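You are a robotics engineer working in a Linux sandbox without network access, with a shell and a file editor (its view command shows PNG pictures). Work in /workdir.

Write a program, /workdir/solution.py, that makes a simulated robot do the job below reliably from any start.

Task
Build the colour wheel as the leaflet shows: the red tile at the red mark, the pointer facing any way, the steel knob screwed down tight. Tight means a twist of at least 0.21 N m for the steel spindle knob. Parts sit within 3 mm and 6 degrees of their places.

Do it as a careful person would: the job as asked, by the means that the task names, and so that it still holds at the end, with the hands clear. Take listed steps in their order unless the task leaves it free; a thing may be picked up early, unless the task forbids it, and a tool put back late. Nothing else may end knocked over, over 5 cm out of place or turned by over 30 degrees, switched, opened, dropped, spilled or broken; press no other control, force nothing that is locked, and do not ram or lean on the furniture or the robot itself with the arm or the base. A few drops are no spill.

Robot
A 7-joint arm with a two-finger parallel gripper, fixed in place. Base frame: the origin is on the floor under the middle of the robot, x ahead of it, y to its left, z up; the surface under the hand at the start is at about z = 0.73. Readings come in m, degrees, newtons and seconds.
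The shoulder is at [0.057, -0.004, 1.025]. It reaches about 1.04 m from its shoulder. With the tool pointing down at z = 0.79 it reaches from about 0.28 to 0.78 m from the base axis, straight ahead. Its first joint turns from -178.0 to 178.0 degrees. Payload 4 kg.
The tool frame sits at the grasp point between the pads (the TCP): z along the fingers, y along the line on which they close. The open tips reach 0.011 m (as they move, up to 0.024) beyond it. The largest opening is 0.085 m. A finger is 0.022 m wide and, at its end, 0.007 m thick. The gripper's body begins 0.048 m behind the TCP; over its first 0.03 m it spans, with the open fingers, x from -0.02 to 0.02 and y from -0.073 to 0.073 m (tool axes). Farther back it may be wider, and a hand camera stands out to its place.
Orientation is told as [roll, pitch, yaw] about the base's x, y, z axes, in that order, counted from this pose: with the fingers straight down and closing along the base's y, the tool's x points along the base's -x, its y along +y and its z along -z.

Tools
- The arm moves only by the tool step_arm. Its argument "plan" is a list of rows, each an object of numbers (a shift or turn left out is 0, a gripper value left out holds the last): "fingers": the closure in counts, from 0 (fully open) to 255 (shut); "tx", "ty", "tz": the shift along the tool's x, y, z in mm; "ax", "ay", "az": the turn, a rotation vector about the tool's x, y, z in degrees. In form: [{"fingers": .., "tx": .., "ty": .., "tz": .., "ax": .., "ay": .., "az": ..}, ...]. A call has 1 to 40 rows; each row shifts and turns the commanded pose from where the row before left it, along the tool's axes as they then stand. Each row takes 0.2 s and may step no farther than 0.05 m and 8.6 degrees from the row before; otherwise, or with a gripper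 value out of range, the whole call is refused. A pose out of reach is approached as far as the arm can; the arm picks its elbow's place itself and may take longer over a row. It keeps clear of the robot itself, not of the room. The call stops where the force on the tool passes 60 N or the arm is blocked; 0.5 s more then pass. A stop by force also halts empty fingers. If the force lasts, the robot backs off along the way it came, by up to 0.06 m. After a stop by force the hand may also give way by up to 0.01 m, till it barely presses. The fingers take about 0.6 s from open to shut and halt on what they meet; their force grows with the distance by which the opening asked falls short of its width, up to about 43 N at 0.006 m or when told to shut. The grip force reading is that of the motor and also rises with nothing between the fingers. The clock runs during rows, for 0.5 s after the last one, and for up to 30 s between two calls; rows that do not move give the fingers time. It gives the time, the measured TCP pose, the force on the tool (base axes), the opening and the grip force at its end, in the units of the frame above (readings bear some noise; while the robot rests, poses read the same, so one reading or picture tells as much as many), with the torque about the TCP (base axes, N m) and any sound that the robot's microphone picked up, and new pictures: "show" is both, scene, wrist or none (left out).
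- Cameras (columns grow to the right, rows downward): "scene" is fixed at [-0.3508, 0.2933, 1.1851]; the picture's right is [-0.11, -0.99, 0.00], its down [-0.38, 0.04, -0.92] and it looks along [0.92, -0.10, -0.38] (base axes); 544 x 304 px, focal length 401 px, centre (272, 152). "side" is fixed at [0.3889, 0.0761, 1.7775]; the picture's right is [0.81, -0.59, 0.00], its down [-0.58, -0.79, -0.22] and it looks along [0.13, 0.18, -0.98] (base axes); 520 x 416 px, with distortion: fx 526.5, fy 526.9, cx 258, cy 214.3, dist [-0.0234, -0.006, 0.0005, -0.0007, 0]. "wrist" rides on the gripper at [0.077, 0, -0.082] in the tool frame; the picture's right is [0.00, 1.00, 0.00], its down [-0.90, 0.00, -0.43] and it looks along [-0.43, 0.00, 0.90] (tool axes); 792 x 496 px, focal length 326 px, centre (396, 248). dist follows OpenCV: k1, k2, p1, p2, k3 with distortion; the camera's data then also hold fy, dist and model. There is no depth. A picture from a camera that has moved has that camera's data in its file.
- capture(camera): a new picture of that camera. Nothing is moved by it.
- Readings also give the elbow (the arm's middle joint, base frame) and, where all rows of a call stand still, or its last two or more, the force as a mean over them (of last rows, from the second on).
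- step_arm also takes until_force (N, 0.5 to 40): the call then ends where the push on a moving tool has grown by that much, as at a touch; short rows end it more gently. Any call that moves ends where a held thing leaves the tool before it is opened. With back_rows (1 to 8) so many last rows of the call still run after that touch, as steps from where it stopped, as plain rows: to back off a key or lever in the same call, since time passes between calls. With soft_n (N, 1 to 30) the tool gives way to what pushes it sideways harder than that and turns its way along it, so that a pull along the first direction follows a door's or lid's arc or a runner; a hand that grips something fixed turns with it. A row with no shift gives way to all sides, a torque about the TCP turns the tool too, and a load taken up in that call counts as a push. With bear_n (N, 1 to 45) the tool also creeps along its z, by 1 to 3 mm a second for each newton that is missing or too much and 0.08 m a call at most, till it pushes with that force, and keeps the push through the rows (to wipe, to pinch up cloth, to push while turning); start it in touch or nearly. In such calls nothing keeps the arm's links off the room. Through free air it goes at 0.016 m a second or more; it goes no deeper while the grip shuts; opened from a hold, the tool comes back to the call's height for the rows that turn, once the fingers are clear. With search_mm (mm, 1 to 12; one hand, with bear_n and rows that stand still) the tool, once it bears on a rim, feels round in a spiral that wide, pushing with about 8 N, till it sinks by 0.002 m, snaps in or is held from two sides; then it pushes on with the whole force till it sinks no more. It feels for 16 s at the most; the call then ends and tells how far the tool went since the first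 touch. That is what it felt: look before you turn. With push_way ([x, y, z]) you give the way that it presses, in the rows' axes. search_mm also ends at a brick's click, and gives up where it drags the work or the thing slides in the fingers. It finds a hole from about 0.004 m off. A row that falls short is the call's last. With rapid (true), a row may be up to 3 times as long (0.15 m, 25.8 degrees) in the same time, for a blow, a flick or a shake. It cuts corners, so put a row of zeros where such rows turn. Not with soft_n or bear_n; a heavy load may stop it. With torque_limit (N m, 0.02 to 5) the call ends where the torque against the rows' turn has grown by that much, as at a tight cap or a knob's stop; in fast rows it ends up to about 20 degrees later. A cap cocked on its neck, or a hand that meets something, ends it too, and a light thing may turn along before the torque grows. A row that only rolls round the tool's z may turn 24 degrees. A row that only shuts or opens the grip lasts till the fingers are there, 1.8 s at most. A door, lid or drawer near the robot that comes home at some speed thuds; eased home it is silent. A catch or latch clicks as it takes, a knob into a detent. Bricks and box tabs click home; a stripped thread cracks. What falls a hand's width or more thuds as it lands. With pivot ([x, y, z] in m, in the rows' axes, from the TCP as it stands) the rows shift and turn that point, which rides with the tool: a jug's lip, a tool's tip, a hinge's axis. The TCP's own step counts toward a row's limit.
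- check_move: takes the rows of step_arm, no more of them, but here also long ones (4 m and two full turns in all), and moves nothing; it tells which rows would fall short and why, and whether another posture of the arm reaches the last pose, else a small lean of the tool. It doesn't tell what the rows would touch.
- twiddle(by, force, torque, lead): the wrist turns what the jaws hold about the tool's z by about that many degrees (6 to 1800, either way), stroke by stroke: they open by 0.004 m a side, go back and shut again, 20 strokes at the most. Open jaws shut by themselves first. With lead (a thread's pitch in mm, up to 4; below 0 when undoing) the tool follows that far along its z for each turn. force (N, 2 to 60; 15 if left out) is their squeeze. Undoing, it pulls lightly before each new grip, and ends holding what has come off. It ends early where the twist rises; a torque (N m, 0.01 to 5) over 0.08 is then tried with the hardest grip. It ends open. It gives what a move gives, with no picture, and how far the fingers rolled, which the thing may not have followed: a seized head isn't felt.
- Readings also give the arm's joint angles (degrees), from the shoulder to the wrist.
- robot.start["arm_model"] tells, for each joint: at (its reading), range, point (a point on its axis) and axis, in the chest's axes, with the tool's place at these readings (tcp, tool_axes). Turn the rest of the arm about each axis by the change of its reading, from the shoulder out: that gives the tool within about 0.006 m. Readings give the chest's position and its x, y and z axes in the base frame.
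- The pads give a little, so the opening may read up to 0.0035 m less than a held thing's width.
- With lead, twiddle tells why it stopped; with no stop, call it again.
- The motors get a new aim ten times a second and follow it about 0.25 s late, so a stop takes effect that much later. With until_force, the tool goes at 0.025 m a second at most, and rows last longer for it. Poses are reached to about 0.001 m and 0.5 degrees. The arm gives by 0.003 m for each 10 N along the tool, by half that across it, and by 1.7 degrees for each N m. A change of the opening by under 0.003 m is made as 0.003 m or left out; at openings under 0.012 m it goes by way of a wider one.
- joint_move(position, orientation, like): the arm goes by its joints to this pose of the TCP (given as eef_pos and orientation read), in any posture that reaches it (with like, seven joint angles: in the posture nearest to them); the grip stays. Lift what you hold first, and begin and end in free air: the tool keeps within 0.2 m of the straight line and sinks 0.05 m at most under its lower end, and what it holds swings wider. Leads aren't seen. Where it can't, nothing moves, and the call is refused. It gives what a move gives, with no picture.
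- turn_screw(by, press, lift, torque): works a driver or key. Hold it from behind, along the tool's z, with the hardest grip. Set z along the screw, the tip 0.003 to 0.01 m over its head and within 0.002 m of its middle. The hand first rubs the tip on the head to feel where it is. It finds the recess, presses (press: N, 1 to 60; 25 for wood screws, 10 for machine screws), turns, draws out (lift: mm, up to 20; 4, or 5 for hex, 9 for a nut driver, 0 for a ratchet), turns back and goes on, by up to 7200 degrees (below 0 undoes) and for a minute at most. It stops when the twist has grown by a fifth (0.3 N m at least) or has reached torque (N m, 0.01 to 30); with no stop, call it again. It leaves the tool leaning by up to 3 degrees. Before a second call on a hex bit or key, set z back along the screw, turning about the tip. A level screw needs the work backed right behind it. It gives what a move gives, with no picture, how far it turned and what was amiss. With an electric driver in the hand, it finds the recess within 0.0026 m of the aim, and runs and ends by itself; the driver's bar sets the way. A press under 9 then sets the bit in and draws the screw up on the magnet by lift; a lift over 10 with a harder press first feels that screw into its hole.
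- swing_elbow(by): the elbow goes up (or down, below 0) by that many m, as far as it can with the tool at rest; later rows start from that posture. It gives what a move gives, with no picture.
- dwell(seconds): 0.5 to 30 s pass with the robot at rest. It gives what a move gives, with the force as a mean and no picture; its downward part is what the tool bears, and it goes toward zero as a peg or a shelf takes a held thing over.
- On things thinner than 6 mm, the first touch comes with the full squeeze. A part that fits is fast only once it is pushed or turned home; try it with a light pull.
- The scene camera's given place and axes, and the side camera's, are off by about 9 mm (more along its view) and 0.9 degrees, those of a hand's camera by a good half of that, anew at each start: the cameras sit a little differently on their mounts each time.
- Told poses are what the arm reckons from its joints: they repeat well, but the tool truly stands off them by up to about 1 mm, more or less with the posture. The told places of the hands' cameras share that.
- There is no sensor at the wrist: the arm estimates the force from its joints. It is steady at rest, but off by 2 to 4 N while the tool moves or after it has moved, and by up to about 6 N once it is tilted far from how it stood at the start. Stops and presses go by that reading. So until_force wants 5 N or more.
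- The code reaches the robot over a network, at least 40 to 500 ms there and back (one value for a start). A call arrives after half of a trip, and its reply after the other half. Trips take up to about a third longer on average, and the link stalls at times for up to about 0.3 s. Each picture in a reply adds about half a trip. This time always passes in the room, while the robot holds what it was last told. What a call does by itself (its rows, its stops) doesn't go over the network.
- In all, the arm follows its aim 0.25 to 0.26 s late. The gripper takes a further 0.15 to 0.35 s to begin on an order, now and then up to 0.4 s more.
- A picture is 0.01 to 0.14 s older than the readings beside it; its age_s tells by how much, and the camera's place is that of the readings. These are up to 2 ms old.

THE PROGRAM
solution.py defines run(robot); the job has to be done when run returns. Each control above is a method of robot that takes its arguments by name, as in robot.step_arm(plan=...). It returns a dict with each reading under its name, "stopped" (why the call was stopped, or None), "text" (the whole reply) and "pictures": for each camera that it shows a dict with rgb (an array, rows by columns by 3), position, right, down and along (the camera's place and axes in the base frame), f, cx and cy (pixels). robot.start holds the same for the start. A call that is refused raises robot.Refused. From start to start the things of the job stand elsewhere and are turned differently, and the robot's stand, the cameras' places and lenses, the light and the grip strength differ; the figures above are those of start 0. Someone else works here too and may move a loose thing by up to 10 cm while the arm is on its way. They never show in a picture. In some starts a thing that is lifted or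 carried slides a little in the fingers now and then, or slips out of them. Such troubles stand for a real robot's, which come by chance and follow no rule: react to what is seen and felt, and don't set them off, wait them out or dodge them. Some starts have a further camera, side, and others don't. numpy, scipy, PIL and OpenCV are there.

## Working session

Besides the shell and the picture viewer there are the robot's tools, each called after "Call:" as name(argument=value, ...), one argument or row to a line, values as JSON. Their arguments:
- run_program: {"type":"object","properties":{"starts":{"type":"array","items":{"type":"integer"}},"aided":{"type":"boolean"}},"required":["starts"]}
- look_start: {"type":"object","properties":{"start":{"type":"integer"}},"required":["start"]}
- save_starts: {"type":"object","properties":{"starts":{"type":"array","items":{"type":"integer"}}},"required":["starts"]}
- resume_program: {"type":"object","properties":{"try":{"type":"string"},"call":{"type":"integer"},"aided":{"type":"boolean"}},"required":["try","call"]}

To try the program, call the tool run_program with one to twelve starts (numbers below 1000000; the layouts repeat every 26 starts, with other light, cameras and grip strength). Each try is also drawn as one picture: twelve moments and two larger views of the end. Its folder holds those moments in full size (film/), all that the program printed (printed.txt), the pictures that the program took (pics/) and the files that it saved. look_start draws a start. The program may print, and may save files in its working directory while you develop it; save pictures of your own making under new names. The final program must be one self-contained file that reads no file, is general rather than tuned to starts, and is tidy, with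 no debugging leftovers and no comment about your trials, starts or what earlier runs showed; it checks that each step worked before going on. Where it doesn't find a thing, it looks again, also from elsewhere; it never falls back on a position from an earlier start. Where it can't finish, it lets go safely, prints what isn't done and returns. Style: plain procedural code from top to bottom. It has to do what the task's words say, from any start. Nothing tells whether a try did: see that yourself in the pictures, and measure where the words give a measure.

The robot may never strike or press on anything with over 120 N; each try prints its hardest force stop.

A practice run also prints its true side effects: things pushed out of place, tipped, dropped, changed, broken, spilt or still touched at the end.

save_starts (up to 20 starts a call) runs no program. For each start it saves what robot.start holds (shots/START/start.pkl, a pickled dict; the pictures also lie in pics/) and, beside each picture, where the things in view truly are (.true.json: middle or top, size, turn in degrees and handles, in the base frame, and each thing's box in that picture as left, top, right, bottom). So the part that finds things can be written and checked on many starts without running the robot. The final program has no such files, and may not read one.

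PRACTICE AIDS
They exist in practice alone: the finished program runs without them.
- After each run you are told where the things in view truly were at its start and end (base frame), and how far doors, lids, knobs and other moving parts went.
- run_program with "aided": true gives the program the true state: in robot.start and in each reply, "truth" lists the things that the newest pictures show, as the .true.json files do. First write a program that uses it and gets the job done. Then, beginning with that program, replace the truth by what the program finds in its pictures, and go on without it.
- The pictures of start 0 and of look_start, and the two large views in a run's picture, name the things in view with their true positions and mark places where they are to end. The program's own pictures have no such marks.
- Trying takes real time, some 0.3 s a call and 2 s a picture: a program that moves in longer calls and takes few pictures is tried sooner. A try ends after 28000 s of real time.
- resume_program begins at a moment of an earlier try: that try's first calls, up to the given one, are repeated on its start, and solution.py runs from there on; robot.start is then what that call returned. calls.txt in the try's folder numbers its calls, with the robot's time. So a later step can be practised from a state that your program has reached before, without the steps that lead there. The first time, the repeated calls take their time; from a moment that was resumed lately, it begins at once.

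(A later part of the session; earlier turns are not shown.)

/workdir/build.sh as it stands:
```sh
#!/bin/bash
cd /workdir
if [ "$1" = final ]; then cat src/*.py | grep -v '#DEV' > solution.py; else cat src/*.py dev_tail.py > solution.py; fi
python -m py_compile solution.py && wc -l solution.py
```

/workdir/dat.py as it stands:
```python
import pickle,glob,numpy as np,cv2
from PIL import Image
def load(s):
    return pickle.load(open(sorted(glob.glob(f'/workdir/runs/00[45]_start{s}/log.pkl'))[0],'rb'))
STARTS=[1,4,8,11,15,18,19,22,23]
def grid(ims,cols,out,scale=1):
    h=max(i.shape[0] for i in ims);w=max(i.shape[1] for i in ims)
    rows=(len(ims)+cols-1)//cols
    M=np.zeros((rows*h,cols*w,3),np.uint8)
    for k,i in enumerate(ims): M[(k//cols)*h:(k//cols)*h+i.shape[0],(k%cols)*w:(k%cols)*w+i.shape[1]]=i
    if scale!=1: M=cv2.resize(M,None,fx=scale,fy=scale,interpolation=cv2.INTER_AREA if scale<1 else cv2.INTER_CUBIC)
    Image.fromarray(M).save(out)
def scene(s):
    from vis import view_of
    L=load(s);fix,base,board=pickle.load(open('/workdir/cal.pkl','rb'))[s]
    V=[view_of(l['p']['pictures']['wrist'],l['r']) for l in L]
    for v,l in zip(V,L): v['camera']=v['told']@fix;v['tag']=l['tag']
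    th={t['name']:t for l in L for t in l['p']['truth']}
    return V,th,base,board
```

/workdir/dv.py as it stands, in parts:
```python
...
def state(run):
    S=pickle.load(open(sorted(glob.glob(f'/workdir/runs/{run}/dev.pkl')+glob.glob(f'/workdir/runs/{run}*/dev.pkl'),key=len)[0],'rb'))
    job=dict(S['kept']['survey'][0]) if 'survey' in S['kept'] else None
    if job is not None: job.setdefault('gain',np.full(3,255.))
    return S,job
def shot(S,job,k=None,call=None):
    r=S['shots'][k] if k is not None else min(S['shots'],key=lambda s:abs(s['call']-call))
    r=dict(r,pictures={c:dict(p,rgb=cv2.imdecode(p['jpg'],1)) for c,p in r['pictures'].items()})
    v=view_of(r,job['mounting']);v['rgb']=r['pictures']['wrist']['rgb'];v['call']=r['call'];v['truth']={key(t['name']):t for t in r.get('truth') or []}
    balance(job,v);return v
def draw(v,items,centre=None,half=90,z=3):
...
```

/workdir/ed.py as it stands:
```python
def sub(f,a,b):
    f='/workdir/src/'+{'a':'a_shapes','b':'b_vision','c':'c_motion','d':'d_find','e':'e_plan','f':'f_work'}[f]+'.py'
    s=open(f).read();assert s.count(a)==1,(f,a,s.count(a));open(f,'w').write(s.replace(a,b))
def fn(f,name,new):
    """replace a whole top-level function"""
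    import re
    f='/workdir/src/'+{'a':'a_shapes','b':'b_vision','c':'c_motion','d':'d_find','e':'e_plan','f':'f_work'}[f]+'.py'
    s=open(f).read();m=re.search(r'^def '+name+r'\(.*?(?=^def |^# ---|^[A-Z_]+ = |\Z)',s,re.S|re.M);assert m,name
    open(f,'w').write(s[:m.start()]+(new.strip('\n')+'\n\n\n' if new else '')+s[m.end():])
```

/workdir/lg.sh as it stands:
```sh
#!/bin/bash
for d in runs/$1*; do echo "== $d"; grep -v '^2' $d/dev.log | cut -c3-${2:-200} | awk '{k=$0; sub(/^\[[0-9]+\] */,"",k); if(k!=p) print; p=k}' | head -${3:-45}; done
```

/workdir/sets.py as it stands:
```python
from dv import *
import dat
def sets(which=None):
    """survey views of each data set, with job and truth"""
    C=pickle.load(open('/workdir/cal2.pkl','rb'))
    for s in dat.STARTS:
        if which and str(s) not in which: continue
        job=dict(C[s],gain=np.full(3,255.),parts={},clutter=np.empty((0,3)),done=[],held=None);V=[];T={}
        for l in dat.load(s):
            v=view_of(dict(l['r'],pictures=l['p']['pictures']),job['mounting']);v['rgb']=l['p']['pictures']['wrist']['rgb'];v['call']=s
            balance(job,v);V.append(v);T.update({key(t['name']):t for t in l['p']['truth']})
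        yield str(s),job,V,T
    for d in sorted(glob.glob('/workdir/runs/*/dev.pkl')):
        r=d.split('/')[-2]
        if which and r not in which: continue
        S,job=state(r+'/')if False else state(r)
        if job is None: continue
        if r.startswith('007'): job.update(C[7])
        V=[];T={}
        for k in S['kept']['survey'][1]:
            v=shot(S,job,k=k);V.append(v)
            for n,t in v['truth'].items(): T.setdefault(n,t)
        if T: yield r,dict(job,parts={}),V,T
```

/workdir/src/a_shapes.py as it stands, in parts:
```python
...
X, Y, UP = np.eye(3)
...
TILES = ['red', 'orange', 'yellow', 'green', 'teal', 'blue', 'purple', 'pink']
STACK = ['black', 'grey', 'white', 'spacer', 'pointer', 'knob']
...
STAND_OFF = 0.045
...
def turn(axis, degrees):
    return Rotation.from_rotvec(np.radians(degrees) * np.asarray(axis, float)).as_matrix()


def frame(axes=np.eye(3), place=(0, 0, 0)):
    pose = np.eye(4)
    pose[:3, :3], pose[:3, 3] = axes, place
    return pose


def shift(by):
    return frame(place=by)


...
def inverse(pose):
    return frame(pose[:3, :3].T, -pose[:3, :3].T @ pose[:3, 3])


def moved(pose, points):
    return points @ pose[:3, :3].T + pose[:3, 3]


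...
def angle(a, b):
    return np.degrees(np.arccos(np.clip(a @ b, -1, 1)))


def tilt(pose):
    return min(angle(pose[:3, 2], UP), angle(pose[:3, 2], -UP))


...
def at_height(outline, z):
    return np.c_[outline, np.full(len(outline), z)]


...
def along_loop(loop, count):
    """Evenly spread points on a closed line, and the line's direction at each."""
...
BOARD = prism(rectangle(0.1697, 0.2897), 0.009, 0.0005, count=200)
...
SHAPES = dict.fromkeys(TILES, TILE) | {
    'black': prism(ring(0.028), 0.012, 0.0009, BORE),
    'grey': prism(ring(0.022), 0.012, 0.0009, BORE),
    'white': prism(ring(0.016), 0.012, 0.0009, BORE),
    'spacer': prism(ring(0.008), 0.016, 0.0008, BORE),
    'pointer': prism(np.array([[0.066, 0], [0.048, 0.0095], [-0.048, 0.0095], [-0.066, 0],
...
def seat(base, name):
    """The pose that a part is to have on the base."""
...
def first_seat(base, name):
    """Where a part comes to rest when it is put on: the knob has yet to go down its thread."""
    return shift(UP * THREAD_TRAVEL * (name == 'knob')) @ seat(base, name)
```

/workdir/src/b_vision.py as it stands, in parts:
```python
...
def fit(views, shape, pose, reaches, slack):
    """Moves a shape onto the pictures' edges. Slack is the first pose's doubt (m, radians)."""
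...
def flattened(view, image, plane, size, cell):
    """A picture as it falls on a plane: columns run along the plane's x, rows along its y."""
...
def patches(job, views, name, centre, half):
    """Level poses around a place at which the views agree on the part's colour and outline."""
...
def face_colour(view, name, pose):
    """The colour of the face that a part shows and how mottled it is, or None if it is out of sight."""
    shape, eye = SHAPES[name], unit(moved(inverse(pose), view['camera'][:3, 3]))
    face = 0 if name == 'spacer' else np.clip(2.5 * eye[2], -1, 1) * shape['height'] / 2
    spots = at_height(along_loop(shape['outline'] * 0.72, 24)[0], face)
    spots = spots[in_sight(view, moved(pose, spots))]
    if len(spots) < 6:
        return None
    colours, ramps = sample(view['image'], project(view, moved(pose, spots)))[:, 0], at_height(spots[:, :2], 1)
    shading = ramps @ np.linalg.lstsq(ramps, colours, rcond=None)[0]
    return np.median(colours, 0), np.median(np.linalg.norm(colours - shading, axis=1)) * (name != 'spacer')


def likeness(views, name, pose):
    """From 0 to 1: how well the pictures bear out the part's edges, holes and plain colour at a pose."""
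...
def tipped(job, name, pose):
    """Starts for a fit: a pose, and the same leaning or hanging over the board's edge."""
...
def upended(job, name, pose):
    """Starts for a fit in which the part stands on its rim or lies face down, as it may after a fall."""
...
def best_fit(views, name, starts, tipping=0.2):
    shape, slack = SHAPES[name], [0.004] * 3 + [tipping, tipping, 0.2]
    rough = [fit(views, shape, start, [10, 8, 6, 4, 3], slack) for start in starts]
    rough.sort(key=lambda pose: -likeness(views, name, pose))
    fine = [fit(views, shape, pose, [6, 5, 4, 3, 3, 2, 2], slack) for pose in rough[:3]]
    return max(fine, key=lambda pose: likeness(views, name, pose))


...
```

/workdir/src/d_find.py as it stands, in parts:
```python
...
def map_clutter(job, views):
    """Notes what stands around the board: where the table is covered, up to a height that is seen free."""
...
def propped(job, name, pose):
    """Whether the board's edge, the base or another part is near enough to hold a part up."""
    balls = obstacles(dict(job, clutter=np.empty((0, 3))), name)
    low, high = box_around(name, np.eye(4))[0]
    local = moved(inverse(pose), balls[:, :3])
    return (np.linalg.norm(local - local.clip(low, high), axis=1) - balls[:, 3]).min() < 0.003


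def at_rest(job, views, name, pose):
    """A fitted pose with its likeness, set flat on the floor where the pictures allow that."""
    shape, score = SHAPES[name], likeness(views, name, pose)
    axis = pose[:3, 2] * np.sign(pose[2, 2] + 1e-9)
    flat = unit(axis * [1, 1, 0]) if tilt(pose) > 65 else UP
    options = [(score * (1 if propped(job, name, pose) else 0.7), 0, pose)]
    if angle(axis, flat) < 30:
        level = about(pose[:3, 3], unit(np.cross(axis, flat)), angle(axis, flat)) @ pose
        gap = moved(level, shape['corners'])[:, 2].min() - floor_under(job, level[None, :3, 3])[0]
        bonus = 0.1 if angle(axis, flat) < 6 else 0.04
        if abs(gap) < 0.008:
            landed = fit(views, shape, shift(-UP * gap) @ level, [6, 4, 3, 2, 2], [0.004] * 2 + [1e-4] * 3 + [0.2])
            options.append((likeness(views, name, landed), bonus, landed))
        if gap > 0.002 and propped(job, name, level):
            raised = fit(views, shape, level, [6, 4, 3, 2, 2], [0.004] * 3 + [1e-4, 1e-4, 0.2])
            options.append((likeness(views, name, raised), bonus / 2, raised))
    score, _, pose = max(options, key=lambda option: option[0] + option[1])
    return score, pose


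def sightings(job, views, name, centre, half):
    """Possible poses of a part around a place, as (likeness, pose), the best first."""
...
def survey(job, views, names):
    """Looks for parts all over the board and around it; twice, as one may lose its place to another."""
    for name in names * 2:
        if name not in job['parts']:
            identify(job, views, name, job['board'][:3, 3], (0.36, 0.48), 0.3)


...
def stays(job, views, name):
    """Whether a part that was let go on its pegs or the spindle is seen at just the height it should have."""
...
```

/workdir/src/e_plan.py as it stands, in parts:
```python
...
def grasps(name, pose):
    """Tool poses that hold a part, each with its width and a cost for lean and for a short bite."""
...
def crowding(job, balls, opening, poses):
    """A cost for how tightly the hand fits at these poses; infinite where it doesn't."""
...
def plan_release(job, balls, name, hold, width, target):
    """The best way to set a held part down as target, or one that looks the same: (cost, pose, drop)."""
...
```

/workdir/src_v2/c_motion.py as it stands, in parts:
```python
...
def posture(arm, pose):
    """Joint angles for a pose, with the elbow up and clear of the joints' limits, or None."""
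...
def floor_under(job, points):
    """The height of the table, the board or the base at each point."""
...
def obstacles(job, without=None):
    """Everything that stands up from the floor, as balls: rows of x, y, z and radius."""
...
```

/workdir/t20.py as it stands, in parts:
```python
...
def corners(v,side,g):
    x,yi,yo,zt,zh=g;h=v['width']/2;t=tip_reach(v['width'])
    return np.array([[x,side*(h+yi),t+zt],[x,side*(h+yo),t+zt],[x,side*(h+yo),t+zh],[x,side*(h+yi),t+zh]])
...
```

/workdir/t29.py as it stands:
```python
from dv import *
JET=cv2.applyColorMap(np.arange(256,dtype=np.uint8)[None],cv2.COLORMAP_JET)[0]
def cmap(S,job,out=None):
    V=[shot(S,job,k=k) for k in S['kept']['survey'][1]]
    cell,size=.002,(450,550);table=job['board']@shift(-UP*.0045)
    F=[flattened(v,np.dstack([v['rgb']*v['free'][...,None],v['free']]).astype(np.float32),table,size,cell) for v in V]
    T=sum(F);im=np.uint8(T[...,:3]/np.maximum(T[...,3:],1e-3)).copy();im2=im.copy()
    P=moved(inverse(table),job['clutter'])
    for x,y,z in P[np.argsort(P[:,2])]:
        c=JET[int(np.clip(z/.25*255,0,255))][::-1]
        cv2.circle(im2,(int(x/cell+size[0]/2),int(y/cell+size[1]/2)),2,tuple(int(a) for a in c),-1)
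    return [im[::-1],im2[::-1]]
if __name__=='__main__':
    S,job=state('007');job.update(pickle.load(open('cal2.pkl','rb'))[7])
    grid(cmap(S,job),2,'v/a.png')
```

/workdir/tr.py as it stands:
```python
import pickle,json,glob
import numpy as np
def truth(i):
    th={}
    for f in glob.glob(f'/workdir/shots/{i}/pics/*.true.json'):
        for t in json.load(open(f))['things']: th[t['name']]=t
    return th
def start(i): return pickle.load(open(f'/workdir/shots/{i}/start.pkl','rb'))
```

```bash
cd /workdir && cat > t35.py <<'E'
from sets import *
for r,job,V,T in sets(sys.argv[1:]):
    t0=time.time();V=V[:14];job.update(parts={},tints={},done=[],failed=[],held=None)
    import builtins
    survey(job,V,TILES+STACK)
    out=[]
    for n in TILES+STACK:
        if n not in T: continue
        if n not in job['parts']: out.append(f'{n}:MISSING');continue
        e=np.linalg.norm(job['parts'][n][:3,3]-T[n]['centre'])
        if e>.003 or abs(tilt(job['parts'][n])-min(T[n]['tilt'],180-T[n]['tilt']))>8: out.append(f"{n}:err {e*1000:.1f} tilt {tilt(job['parts'][n]):.0f}/{T[n]['tilt']}")
    print('==',r,'time',round(time.time()-t0),out,flush=True)
E
python - <<'E'
import dat
print(dat.STARTS)
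E
(timeout 560 python t35.py 013_start0 013_start19 013_start23 013_start8 > /tmp/a.txt 2>&1 &) ; timeout 560 python t35.py 1 11 15 18 19 22 4 8 > /tmp/b.txt 2>&1; cat /tmp/a.txt /tmp/b.txt
```

```text
[1, 4, 8, 11, 15, 18, 19, 22, 23]
== 013_start0 time 33 []
== 013_start19 time 31 []
 seen white 0.52 [0.571 0.12  0.745] 0 []
== 013_start23 time 34 []
== 013_start8 time 32 []
 seen spacer 0.52 [0.624 0.125 0.747] 0 []
== 1 time 34 []
== 4 time 31 []
== 8 time 32 []
== 11 time 36 []
== 15 time 31 []
== 18 time 32 []
== 19 time 32 []
== 22 time 29 []
```

```bash
cd /workdir && cat > t48.py <<'E'
from dv import *
for run,calls in (('013_start19',(501,503)),('013_start8',(465,468))):
    S,job=state(run)
    V=[shot(S,job,call=c) for c in calls]
    T={}
    for v in V: T.update(v['truth'])
    job.update(parts={n:seat(job['base'],n) for n in TILES+STACK[:-1]},tints={},done=TILES+STACK[:-1],failed=[],held=None,tight=False)
    print(run,[v['call'] for v in V],T.get('knob'))
    for s,p in sightings(job,V,'knob',seat(job['base'],'knob')[:3,3],(.16,.16)): print('  ',round(s,2),p[:3,3],p[:3,2])
    job['parts']['knob']=seat(job['base'],'knob')
    print(stays(job,V,'knob'))
    job['parts']['knob']=first_seat(job['base'],'knob')
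    print(stays(job,V,'knob'))
E
python t48.py; (timeout 500 python t40.py 0 1 2 3 4 5 6 7 8 9 10 11 12 > /tmp/a.txt 2>&1 &) ; timeout 500 python t40.py 13 14 15 16 17 18 19 20 21 22 23 24 25 > /tmp/b.txt 2>&1; sleep 20; cat /tmp/a.txt /tmp/b.txt
```

```text
013_start19 [501, 503] {'name': 'steel spindle knob', 'centre': [0.58, 0.225, 0.747], 'size': [0.029, 0.029, 0.016], 'yaw': -174.0, 'tilt': 180, 'foot_top_z': [0.739, 0.755]}
   0.62 [0.58  0.224 0.741] [0. 0. 1.]
   0.36 [0.556 0.299 0.767] [-0.674 -0.727 -0.131]
   0.33 [0.541 0.317 0.769] [-0.911 -0.412 -0.   ]
   0.31 [0.571 0.285 0.767] [0.28  0.949 0.144]
   0.3 [0.593 0.275 0.739] [0.068 0.693 0.718]
   0.14 [0.562 0.245 0.783] [0. 0. 1.]
 stays knob [0.13 0.15 0.19 0.06 0.  ] [0.622 0.368 0.824] 0
False
 stays knob [0.   0.07 0.1  0.   0.  ] [0.622 0.368 0.831] 0
False
013_start8 [465, 468] {'name': 'steel spindle knob', 'centre': [0.551, 0.297, 0.824], 'size': [0.029, 0.029, 0.016], 'yaw': 35.0, 'tilt': 0, 'foot_top_z': [0.816, 0.832]}
   0.73 [0.551 0.297 0.823] [-0.  0.  1.]
   0.35 [0.575 0.29  0.781] [-0.  0.  1.]
   0.33 [0.709 0.353 0.762] [0.148 0.56  0.815]
   0.29 [0.695 0.366 0.762] [0.29  0.354 0.889]
   0.28 [0.723 0.336 0.763] [0.102 0.452 0.886]
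   0.24 [0.625 0.437 0.764] [0. 0. 1.]
   0.2 [0.549 0.502 0.747] [-0.581 -0.597 -0.554]
True
 stays knob [0.3  0.65 0.3  0.26 0.21] [0.552 0.297 0.831] 0
False
0 spacer 90 cost 5.1+3.1 lean 18 w 16 hold [ 0.   0.  22.6] 4.3
4 orange 0 cost 9.5+3.9 lean 18 w 63 hold [-7.1  5.9 17.6] 7.8
5 white 34 cost 5.0+1.6 lean 20 w 32 hold [ 6.   0.  21.7] 17.2
6 white 31 cost 3.8+2.3 lean 17 w 32 hold [-0.   0.  21.7] 22.5
6 spacer 0 cost 5.6+1.1 lean 18 w 16 hold [-6.   0.  21.1] 1.9
10 purple 11 cost 8.6+3.8 lean 14 w 68 hold [-15.   -0.   13.5] 7.4
11 teal 19 cost 10.5+4.7 lean 18 w 63 hold [ 5.1 -5.9 18.6] 2.7
11 spacer 90 cost 6.9+2.9 lean 18 w 16 hold [ 0.   0.  22.6] 5.2
12 red 0 cost 8.2+2.5 lean 9 w 63 hold [-1.2  5.9 17.8] 15.8
12 orange 0 cost 3.4+3.1 lean 18 w 44 hold [-6.  -0.  18.7] 0.3
12 pink 0 cost 8.2+3.9 lean 9 w 63 hold [-1.2 -5.9 17.8] 5.3
13 spacer 90 cost 5.1+3.1 lean 18 w 16 hold [ 0.   0.  22.6] 4.7
14 teal 0 cost 9.9+3.9 lean 27 w 68 hold [-7.6 -0.  22. ] 4.1
14 spacer 90 cost 5.1+2.6 lean 18 w 16 hold [ 0.   0.  22.6] 3.6
15 teal 13 cost 9.8+3.9 lean 28 w 68 hold [-12.1   0.   24.4] 7.9
16 spacer 90 cost 6.9+2.9 lean 18 w 16 hold [ 0.  -0.  22.6] 6.1
18 blue 21 cost 8.8+0.4 lean 41 w 44 hold [ 6.  -0.  23.2] 9.7
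19 red 14 cost 1.1+12.4 lean 14 w 44 hold [ 0.   0.  18.7] 18.9
19 orange 0 cost 3.9+12.5 lean 27 w 44 hold [ 6.  -0.  20.2] 3.6
19 pink 0 cost 1.9+12.5 lean 9 w 44 hold [ 0.   0.  20.2] 7.0
19 spacer 90 cost 6.9+2.6 lean 18 w 16 hold [-0.   0.  22.6] 2.0
21 teal 0 cost 5.9+0.5 lean 36 w 44 hold [ 6.   0.  21.7] 0.4
22 orange 0 cost 8.2+3.9 lean 9 w 63 hold [-1.2  5.9 17.8] 8.4
22 white 37 cost 5.0+1.6 lean 25 w 32 hold [ 6.  -0.  21.7] 1.8
23 spacer 90 cost 6.9+3.2 lean 18 w 16 hold [ 0.  -0.  22.6] 1.6
24 teal 0 cost 10.7+4.8 lean 36 w 68 hold [ 6.4  0.  24. ] 3.0
```

```bash
cd /workdir && cat > t49.py <<'E'
from dv import *
S,job=state('013_start19')
V=[shot(S,job,call=c) for c in (501,503)]
job.update(parts={n:seat(job['base'],n) for n in TILES+STACK[:-1]},tints={},done=TILES+STACK[:-1],failed=[],held=None,tight=False)
g=patches(job,V,'knob',np.array([.58,.225,.747]),(.16,.16))[0];print(g[:3,3])
name='knob'
fits = (best_fit(V, name, [shift(UP * up) @ g for up in (0, -0.006, 0.006)], tipping=1e-4),
                best_fit(V, name, tipped(job, name, g)), best_fit(V, name, upended(job, name, g)))
for p in fits:
    s,q=at_rest(job,V,name,p);print(round(likeness(V,name,p),2),p[:3,3],p[:3,2],propped(job,name,p),'->',round(s,2),q[:3,3],q[:3,2])
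ims=[]
best=[]
for yaw in range(0,30,5):
    p=fit(V,SHAPES[name],frame(turn(UP,yaw)@turn(X,180),[.58,.225,.747]),[6,4,3,2,2],[.004]*3+[1e-4,1e-4,.2])
    best.append((likeness(V,name,p),yaw,p));print(yaw,round(best[-1][0],2),p[:3,3])
p=max(best,key=lambda b:b[0])[2]
for v in V: ims+= [draw(v,[],centre=p[:3,3],half=50,z=4),draw(v,[(name,p)],half=50,z=4),draw(v,[(name,fits[0])],centre=p[:3,3],half=50,z=4)]
cv2.imwrite('v/a.png',np.vstack([np.hstack(ims[:3]),np.hstack(ims[3:])])[...,::-1])
E
python t49.py
```

```text
[0.58  0.225 0.739]
0.63 [0.58  0.224 0.741] [0. 0. 1.] True -> 0.63 [0.58  0.224 0.741] [0. 0. 1.]
0.62 [0.58  0.224 0.741] [-0.017 -0.028  0.999] True -> 0.62 [0.58  0.224 0.741] [-0.017 -0.028  0.999]
0.34 [0.58  0.224 0.747] [-0.001  0.007 -1.   ] True -> 0.36 [0.58  0.224 0.747] [ 0.  0. -1.]
0 0.31 [0.58  0.224 0.747]
5 0.32 [0.58  0.224 0.747]
10 0.33 [0.58  0.224 0.747]
15 0.33 [0.58  0.224 0.747]
20 0.33 [0.58  0.224 0.747]
25 0.32 [0.58  0.224 0.747]
```

View /workdir/v/a.png

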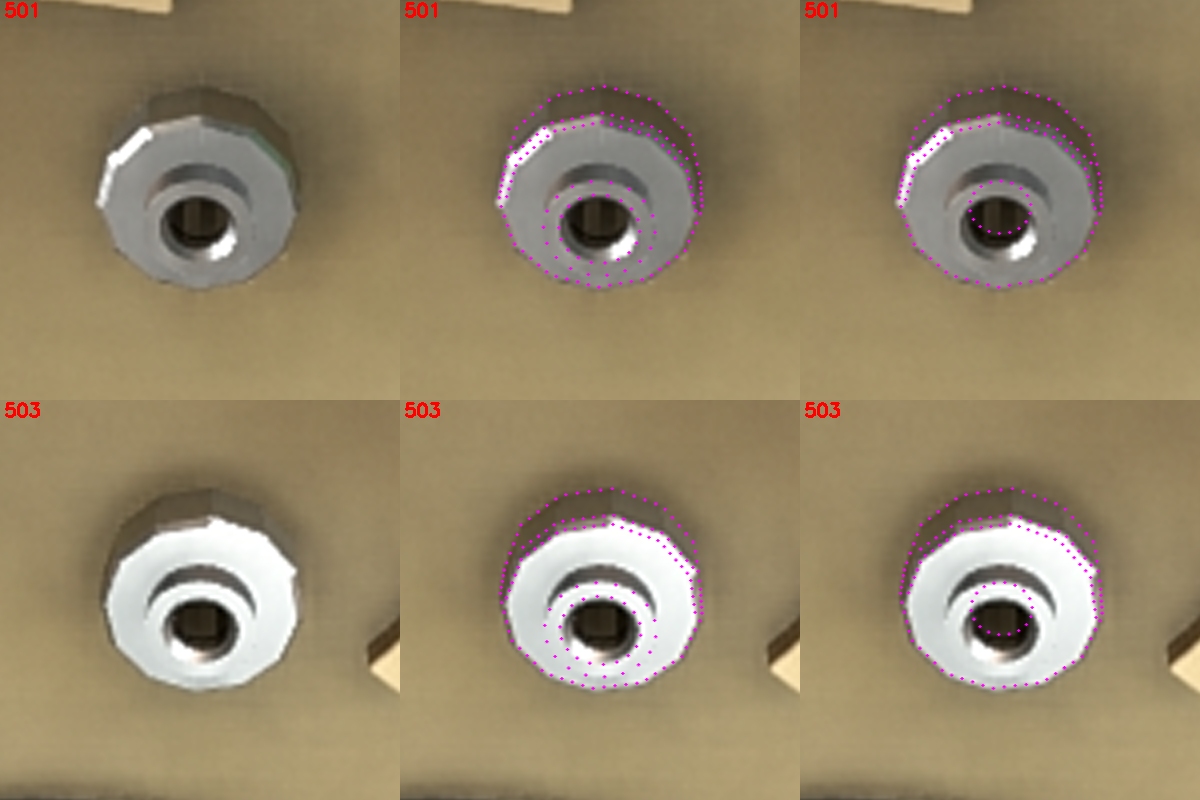

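```bash
cd /workdir && python - <<'E'
from ed import *
sub('b',"""    face = 0 if name == 'spacer' else np.clip(2.5 * eye[2], -1, 1) * shape['height'] / 2
    spots = at_height(along_loop(shape['outline'] * 0.72, 24)[0], face)
""","""    face = 0 if name == 'spacer' else np.clip(2.5 * eye[2], -1, 1) * shape['height'] / 2
    spots = at_height(along_loop(shape['outline'] * 0.72, 24)[0], max(face, shape['foot'] - shape['height'] / 2))
""")
sub('d',"""    options = [(score * (1 if propped(job, name, pose) else 0.7), 0, pose)]
""","""    corners = moved(pose, shape['corners'])
    sunk = corners[:, 2].min() < floor_under(job, corners).min() - 0.003
    options = [(score * (0.5 if sunk else 1 if propped(job, name, pose) else 0.7), 0, pose)]
""")
E
python t49.py; python t48.py
```

```text
[0.58  0.225 0.739]
0.63 [0.58  0.224 0.741] [0. 0. 1.] True -> 0.27 [0.58  0.224 0.747] [-0. -0.  1.]
0.62 [0.58  0.224 0.741] [-0.017 -0.028  0.999] True -> 0.31 [0.58  0.224 0.741] [-0.017 -0.028  0.999]
0.68 [0.58  0.224 0.747] [-0.001  0.007 -1.   ] True -> 0.68 [0.58  0.224 0.747] [ 0.  0. -1.]
0 0.68 [0.58  0.224 0.747]
5 0.63 [0.58  0.224 0.747]
10 0.66 [0.58  0.224 0.747]
15 0.67 [0.58  0.224 0.747]
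20 0.67 [0.58  0.224 0.747]
25 0.68 [0.58  0.224 0.747]
013_start19 [501, 503] {'name': 'steel spindle knob', 'centre': [0.58, 0.225, 0.747], 'size': [0.029, 0.029, 0.016], 'yaw': -174.0, 'tilt': 180, 'foot_top_z': [0.739, 0.755]}
   0.68 [0.58  0.224 0.747] [ 0.  0. -1.]
   0.36 [0.556 0.299 0.767] [-0.674 -0.727 -0.131]
   0.33 [0.541 0.317 0.769] [-0.911 -0.412 -0.   ]
   0.23 [0.572 0.284 0.769] [-0.316 -0.949 -0.   ]
   0.21 [0.591 0.276 0.769] [-0.154 -0.988  0.   ]
   0.14 [0.562 0.245 0.783] [0. 0. 1.]
 stays knob [0.13 0.15 0.19 0.06 0.  ] [0.622 0.368 0.824] 0
False
 stays knob [0.   0.07 0.1  0.   0.  ] [0.622 0.368 0.831] 0
False
013_start8 [465, 468] {'name': 'steel spindle knob', 'centre': [0.551, 0.297, 0.824], 'size': [0.029, 0.029, 0.016], 'yaw': 35.0, 'tilt': 0, 'foot_top_z': [0.816, 0.832]}
   0.73 [0.551 0.297 0.823] [-0.  0.  1.]
   0.35 [0.575 0.29  0.781] [-0.  0.  1.]
   0.33 [0.709 0.353 0.762] [0.148 0.56  0.815]
   0.29 [0.695 0.366 0.762] [0.29  0.354 0.889]
   0.28 [0.723 0.336 0.763] [0.102 0.452 0.886]
   0.24 [0.625 0.437 0.764] [0. 0. 1.]
   0.2 [0.549 0.502 0.747] [-0.581 -0.597 -0.554]
True
 stays knob [0.3  0.65 0.3  0.26 0.21] [0.552 0.297 0.831] 0
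False
```

```bash
cd /workdir && ./build.sh
```

```text
1486 solution.py
```

Call:
run_program(
  starts=[19,11],
  aided=true,
)

```text
start 19: the program ran to its end; ended at 1896 s after 528 calls; force stops 0; side effects: none; picture: runs/015_start19/film.png
truly, at the start (base frame, m): red wheel tile middle [0.406, 0.577, 0.745], turned 171.0 degrees; orange wheel tile middle [0.826, 0.318, 0.747], turned 54.0 degrees; yellow wheel tile middle [0.488, 0.46, 0.747], turned 47.0 degrees; green wheel tile middle [0.679, 0.139, 0.747], turned 10.0 degrees; teal wheel tile middle [0.884, 0.242, 0.747], turned 158.0 degrees; blue wheel tile middle [0.353, 0.446, 0.747], turned -133.0 degrees; purple wheel tile middle [0.774, 0.174, 0.747], turned 49.0 degrees; pink wheel tile middle [0.562, 0.557, 0.747], turned -152.0 degrees; black tone disc middle [0.39, 0.365, 0.745], turned -151.0 degrees; grey tone disc middle [0.735, 0.256, 0.745], turned 144.0 degrees; white tone disc middle [0.305, 0.388, 0.741], turned -173.0 degrees; brass spacer middle [0.726, 0.039, 0.738], turned -135.0 degrees; wooden pointer middle [0.51, 0.256, 0.75], turned -45.0 degrees; steel spindle knob middle [0.612, 0.18, 0.747], turned -112.0 degrees
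truly, at the end (base frame, m): red wheel tile middle [0.67, 0.416, 0.763], turned -45.0 degrees; orange wheel tile middle [0.69, 0.368, 0.763], turned -90.0 degrees; yellow wheel tile middle [0.67, 0.32, 0.763], turned -135.0 degrees; green wheel tile middle [0.622, 0.3, 0.763], turned -180.0 degrees; teal wheel tile middle [0.574, 0.32, 0.763], turned 135.0 degrees; blue wheel tile middle [0.555, 0.368, 0.763], turned 90.0 degrees; purple wheel tile middle [0.574, 0.416, 0.763], turned 45.0 degrees; pink wheel tile middle [0.622, 0.436, 0.763], turned 0.0 degrees; black tone disc middle [0.623, 0.368, 0.761], turned 32.0 degrees; grey tone disc middle [0.623, 0.368, 0.773], turned -116.0 degrees; white tone disc middle [0.623, 0.368, 0.785], turned 137.0 degrees; brass spacer middle [0.622, 0.368, 0.799], turned 58.0 degrees; wooden pointer middle [0.622, 0.368, 0.811], turned 45.0 degrees; steel spindle knob middle [0.622, 0.368, 0.824], turned -85.0 degrees; colour wheel base middle [0.622, 0.368, 0.786], turned -45.0 degrees; colour wheel board middle [0.601, 0.347, 0.738], turned -45.0 degrees
The blue part has slipped out of the fingers.
The colour wheel is built and the knob is tight.

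start 11: the program ran to its end; ended at 1773 s after 464 calls; force stops 0; side effects: none; picture: runs/015_start11/film.png
truly, at the start (base frame, m): red wheel tile middle [0.372, 0.612, 0.747], turned -52.0 degrees; orange wheel tile middle [0.684, 0.332, 0.747], turned -49.0 degrees; yellow wheel tile middle [0.29, 0.44, 0.747], turned -123.0 degrees; green wheel tile middle [0.586, 0.093, 0.747], turned -12.0 degrees; teal wheel tile middle [0.773, 0.242, 0.746], turned 35.0 degrees; blue wheel tile middle [0.16, 0.426, 0.747], turned 32.0 degrees; purple wheel tile middle [0.633, 0.173, 0.747], turned 49.0 degrees; pink wheel tile middle [0.421, 0.534, 0.747], turned -138.0 degrees; black tone disc middle [0.204, 0.513, 0.743], turned 40.0 degrees; grey tone disc middle [0.554, 0.199, 0.745], turned -123.0 degrees; white tone disc middle [0.286, 0.524, 0.745], turned -66.0 degrees; brass spacer middle [0.236, 0.307, 0.738], turned 136.0 degrees; wooden pointer middle [0.369, 0.256, 0.75], turned -45.0 degrees; steel spindle knob middle [0.434, 0.176, 0.747], turned 14.0 degrees; colour wheel board middle [0.459, 0.347, 0.738], turned -45.0 degrees; colour wheel base middle [0.481, 0.368, 0.786], turned -45.0 degrees
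truly, at the end (base frame, m): red wheel tile middle [0.529, 0.416, 0.763], turned -45.0 degrees; orange wheel tile middle [0.549, 0.368, 0.763], turned -90.0 degrees; yellow wheel tile middle [0.529, 0.32, 0.763], turned -135.0 degrees; green wheel tile middle [0.481, 0.3, 0.763], turned -180.0 degrees; teal wheel tile middle [0.433, 0.32, 0.763], turned 135.0 degrees; blue wheel tile middle [0.413, 0.368, 0.763], turned 90.0 degrees; purple wheel tile middle [0.433, 0.416, 0.763], turned 45.0 degrees; pink wheel tile middle [0.48, 0.436, 0.763], turned 0.0 degrees; black tone disc middle [0.481, 0.368, 0.761], turned 62.0 degrees; grey tone disc middle [0.48, 0.368, 0.773], turned -97.0 degrees; white tone disc middle [0.481, 0.368, 0.785], turned -40.0 degrees; brass spacer middle [0.236, 0.307, 0.738], turned 136.0 degrees; wooden pointer middle [0.369, 0.256, 0.75], turned -45.0 degrees; steel spindle knob middle [0.434, 0.176, 0.747], turned 14.0 degrees; colour wheel board middle [0.46, 0.347, 0.738], turned -45.0 degrees; colour wheel base middle [0.481, 0.368, 0.786], turned -45.0 degrees
Not done: spacer, pointer, knob.
```

```bash
cd /workdir; ./lg.sh 015 220 70
```

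```text
== runs/015_start11
[97]  pre yellow 0.15 [ 0.2 -0.1 -0.   0.  -0.   0. ]
[132] DONE yellow 2 [0. 0. 0.]
[397]  no grasp spacer
[464] cpu 150 pictures 119
== runs/015_start19
[48]  hold red 0.48 [-0.8  0.1 -0.   0.  -0.  -0.1] 0.56 [ 0.5 -0.  -3.   0.   2.5 -0. ] true ([0.2, -0.3, -1.7], 5)
[76]  park orange [0.675 0.219 0.747] 0
[111] DONE orange 2 [0. 0. 0.]
[157]  hold green 0.81 [-0.  -0.3  0.  -0.  -0.   0.1] 0.92 [-0.  -0.3  0.1 -0.  -0.8  0.1] true ([-0.3, -0.1, 1.0], 0)
[190]  enter teal True [ 0.2  0.3 15.3 -0.1 -0.1 -0. ] [1.0, -0.6, 3.5]
[191]    text step_arm the tool went since the first touch: [-0.0014, -0.0001, -0.0159] | stopped in row 3: it sank and bears again, or is held from two sides; the commanded pose is now the measured one
[191] t: 636.0 eef_pos: [0.569, 0.3248, 0.7823] orientation: [0.2, 36.2, 135.1] ft_force: [0.0, 0.5, 2.6] mean force: [0.72, -0.4, 6.43] wrist_torque: [0.21, 0.13, -0.1] width: 0.0439 finger_force: 28.7 joint angles: [
[214]    text step_arm stopped in row 4: the held thing left the tool; the commanded pose is now the measured one
[214]  lift stopped blue stopped in row 4: the held thing left the tool; the commanded pose is now the measured one
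[245] DONE blue 2 [0. 0. 0.]
[290]  park pink [0.484 0.495 0.747] 0
[326] DONE pink 2 [0. 0. 0.]
[511] twiddle None 880.0 [  -0.1    0.1   -2.    -0.3   -0.3 -160. ] [0.27, 0.05, 0.24]
[513] twiddle None 900.0 [-0.3  0.2 -2.1 -0.2 -0.1 -0.3] [-0.03, 0.02, 0.12]
[515]    text twiddle stopped: the twist at the wrist rose to the torque asked for
[515] twiddle the twist at the wrist rose to the torque asked for 383.0 [ -0.5  -0.1  -2.2   0.1   0.1 132.9] [-0.03, -0.14, 0.1]
[522] DONE knob 2 [0. 0. 0.]
[527]  check red 0.39
[528] cpu 110 pictures 116
```

```bash
cd /workdir && sed -n '/\[39[0-9]\]/p' runs/015_start11/dev.log | cut -c1-200; cat > t50.py <<'E'
from dv import *
S,_=state('015_start11')
job=dict(S['kept']['nograsp'][0]);name='spacer'
pose=job['parts'][name];print(pose,moved(inverse(job['board']),pose[:3,3]))
c=job['clutter'];d=np.linalg.norm(c[:,:2]-pose[:2,3],axis=1);print(np.sort(d)[:5],c[np.argsort(d)[:5]])
balls=obstacles(job,name);arm=job['arm']
n=0;cnt={}
for cost,tool,width in grasps(name,pose):
    approach = [tool @ shift(-UP * back) for back in (0, 0.02, STAND_OFF)]
    cr=max(crowding(job, balls, width + 0.012, approach), crowding(job, balls, width, [tool]))
    hold=inverse(tool)@pose
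    ok=all(posture(arm, step) is not None for step in approach[::2])
    if cr<np.inf and n<25:
        n+=1;print(round(cost,1),round(cr,1),ok,round(angle(tool[:3,2],-UP)),round(angle(tool[:3,2],pose[:3,2])),tool[:3,2],plan_release(job,balls,name,hold,width,first_seat(job['base'],name))[0])
    cnt[(cr<np.inf,ok)]=cnt.get((cr<np.inf,ok),0)+1
print(cnt)
E
python t50.py
```

```text
2 [391]  stays white [0.72 0.33 0.41 0.4  0.35] err [-0.5 -0.3 -0.7] tilt 0/0
2 [391]  base [(np.float64(0.48), np.float64(0.2)), (np.float64(0.51), np.float64(0.4))]
2 [391] DONE white 1 [0. 0. 0.]
2 [391]   route level 0.886 joints [ 59.  41.  41.  88. -44.  60. -98.] want [ 85.  -2.   0. 120.  14.  58. 103.]
2 [394]   route level 1.019 joints [ 65.  -1. -19. 119.  14.  58. 104.] want [  34.   -2.    0.  120.  -14.   58. -102.]
2 [397]  seen spacer 0.69 err [-0.3 -0.4 -0.7] tilt 90/90 []
1 [397]  no grasp spacer
2 [397]   route level 1.019 joints [  29.   -1.   -5.  119.  -15.   59. -101.] want [ 85.  -2.   0. 120.  14.  58. 103.]
[[-0.719  0.012  0.695  0.235]
 [ 0.695 -0.012  0.719  0.306]
 [ 0.017  1.     0.     0.737]
 [ 0.     0.     0.     1.   ]] [-0.186  0.129  0.004]
[0.024 0.024 0.024 0.024 0.024] [[0.218 0.29  0.729]
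 [0.218 0.29  0.741]
 [0.218 0.29  0.753]
 [0.218 0.29  0.765]
 [0.218 0.29  0.777]]
{(False, False): 426, (False, True): 568}
```

View /workdir/runs/015_start11/film.png

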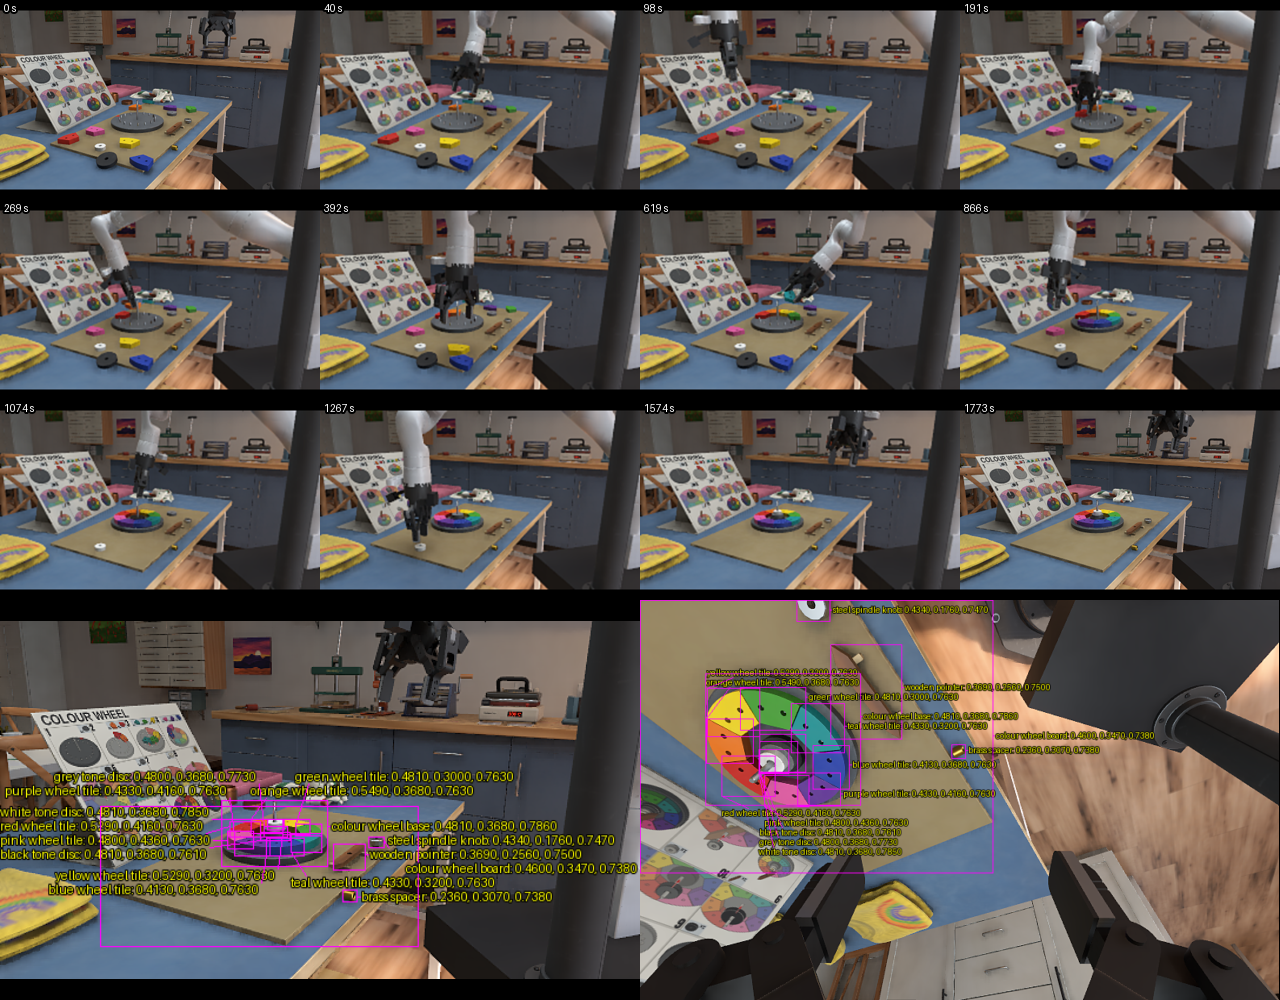

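```bash
cd /workdir && cat t38.py; cat > t51.py <<'E'
from dv import *
ims=[]
for r in sys.argv[1:]:
    S,job=state(r)
    V=[shot(S,job,k=k) for k in S['kept']['survey'][1]]
    map_clutter(job,V)
    cell,size=0.002,(450,550);table=job['board']@shift(-UP*BOARD['height']/2)
    tot=sum(flattened(v,np.dstack([v['rgb']*v['free'][...,None],v['free']]).astype(np.float32),table,size,cell) for v in V)
    im=np.uint8(tot[...,:3]/np.maximum(tot[...,3:],1e-3)).copy()
    c=moved(inverse(table),job['clutter']);c=c[np.argsort(c[:,2])]
    for p in c: cv2.circle(im,tuple(int(a) for a in p[:2]/cell+np.array(size)/2),2,(int(min(255,p[2]*1000)),0,255-int(min(255,p[2]*1000))),-1)
    cv2.putText(im,r,(4,16),0,.6,(255,255,255),2)
    ims.append(im)
while len(ims)%3: ims.append(ims[0]*0)
cv2.imwrite('v/a.png',np.vstack([np.hstack(ims[i:i+3]) for i in range(0,len(ims),3)])[...,::-1])
E
python t51.py 015_start11 015_start19 013_start0 013_start23 013_start8 008_start9
```

```text
from sets import *
from t29 import cmap
ims=[];J=pickle.load(open('surv.pkl','rb'))
for r in sys.argv[1:] or list(J):
    S,_=state(r);job=J[r]
    V=[shot(S,job,k=k) for k in S['kept']['survey'][1]];map_clutter(job,V)
    print(len(job["clutter"]));ims.append(cmap(S,job)[1])
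pickle.dump(J,open('surv2.pkl','wb'))
grid(ims,3,'v/a.png')
```

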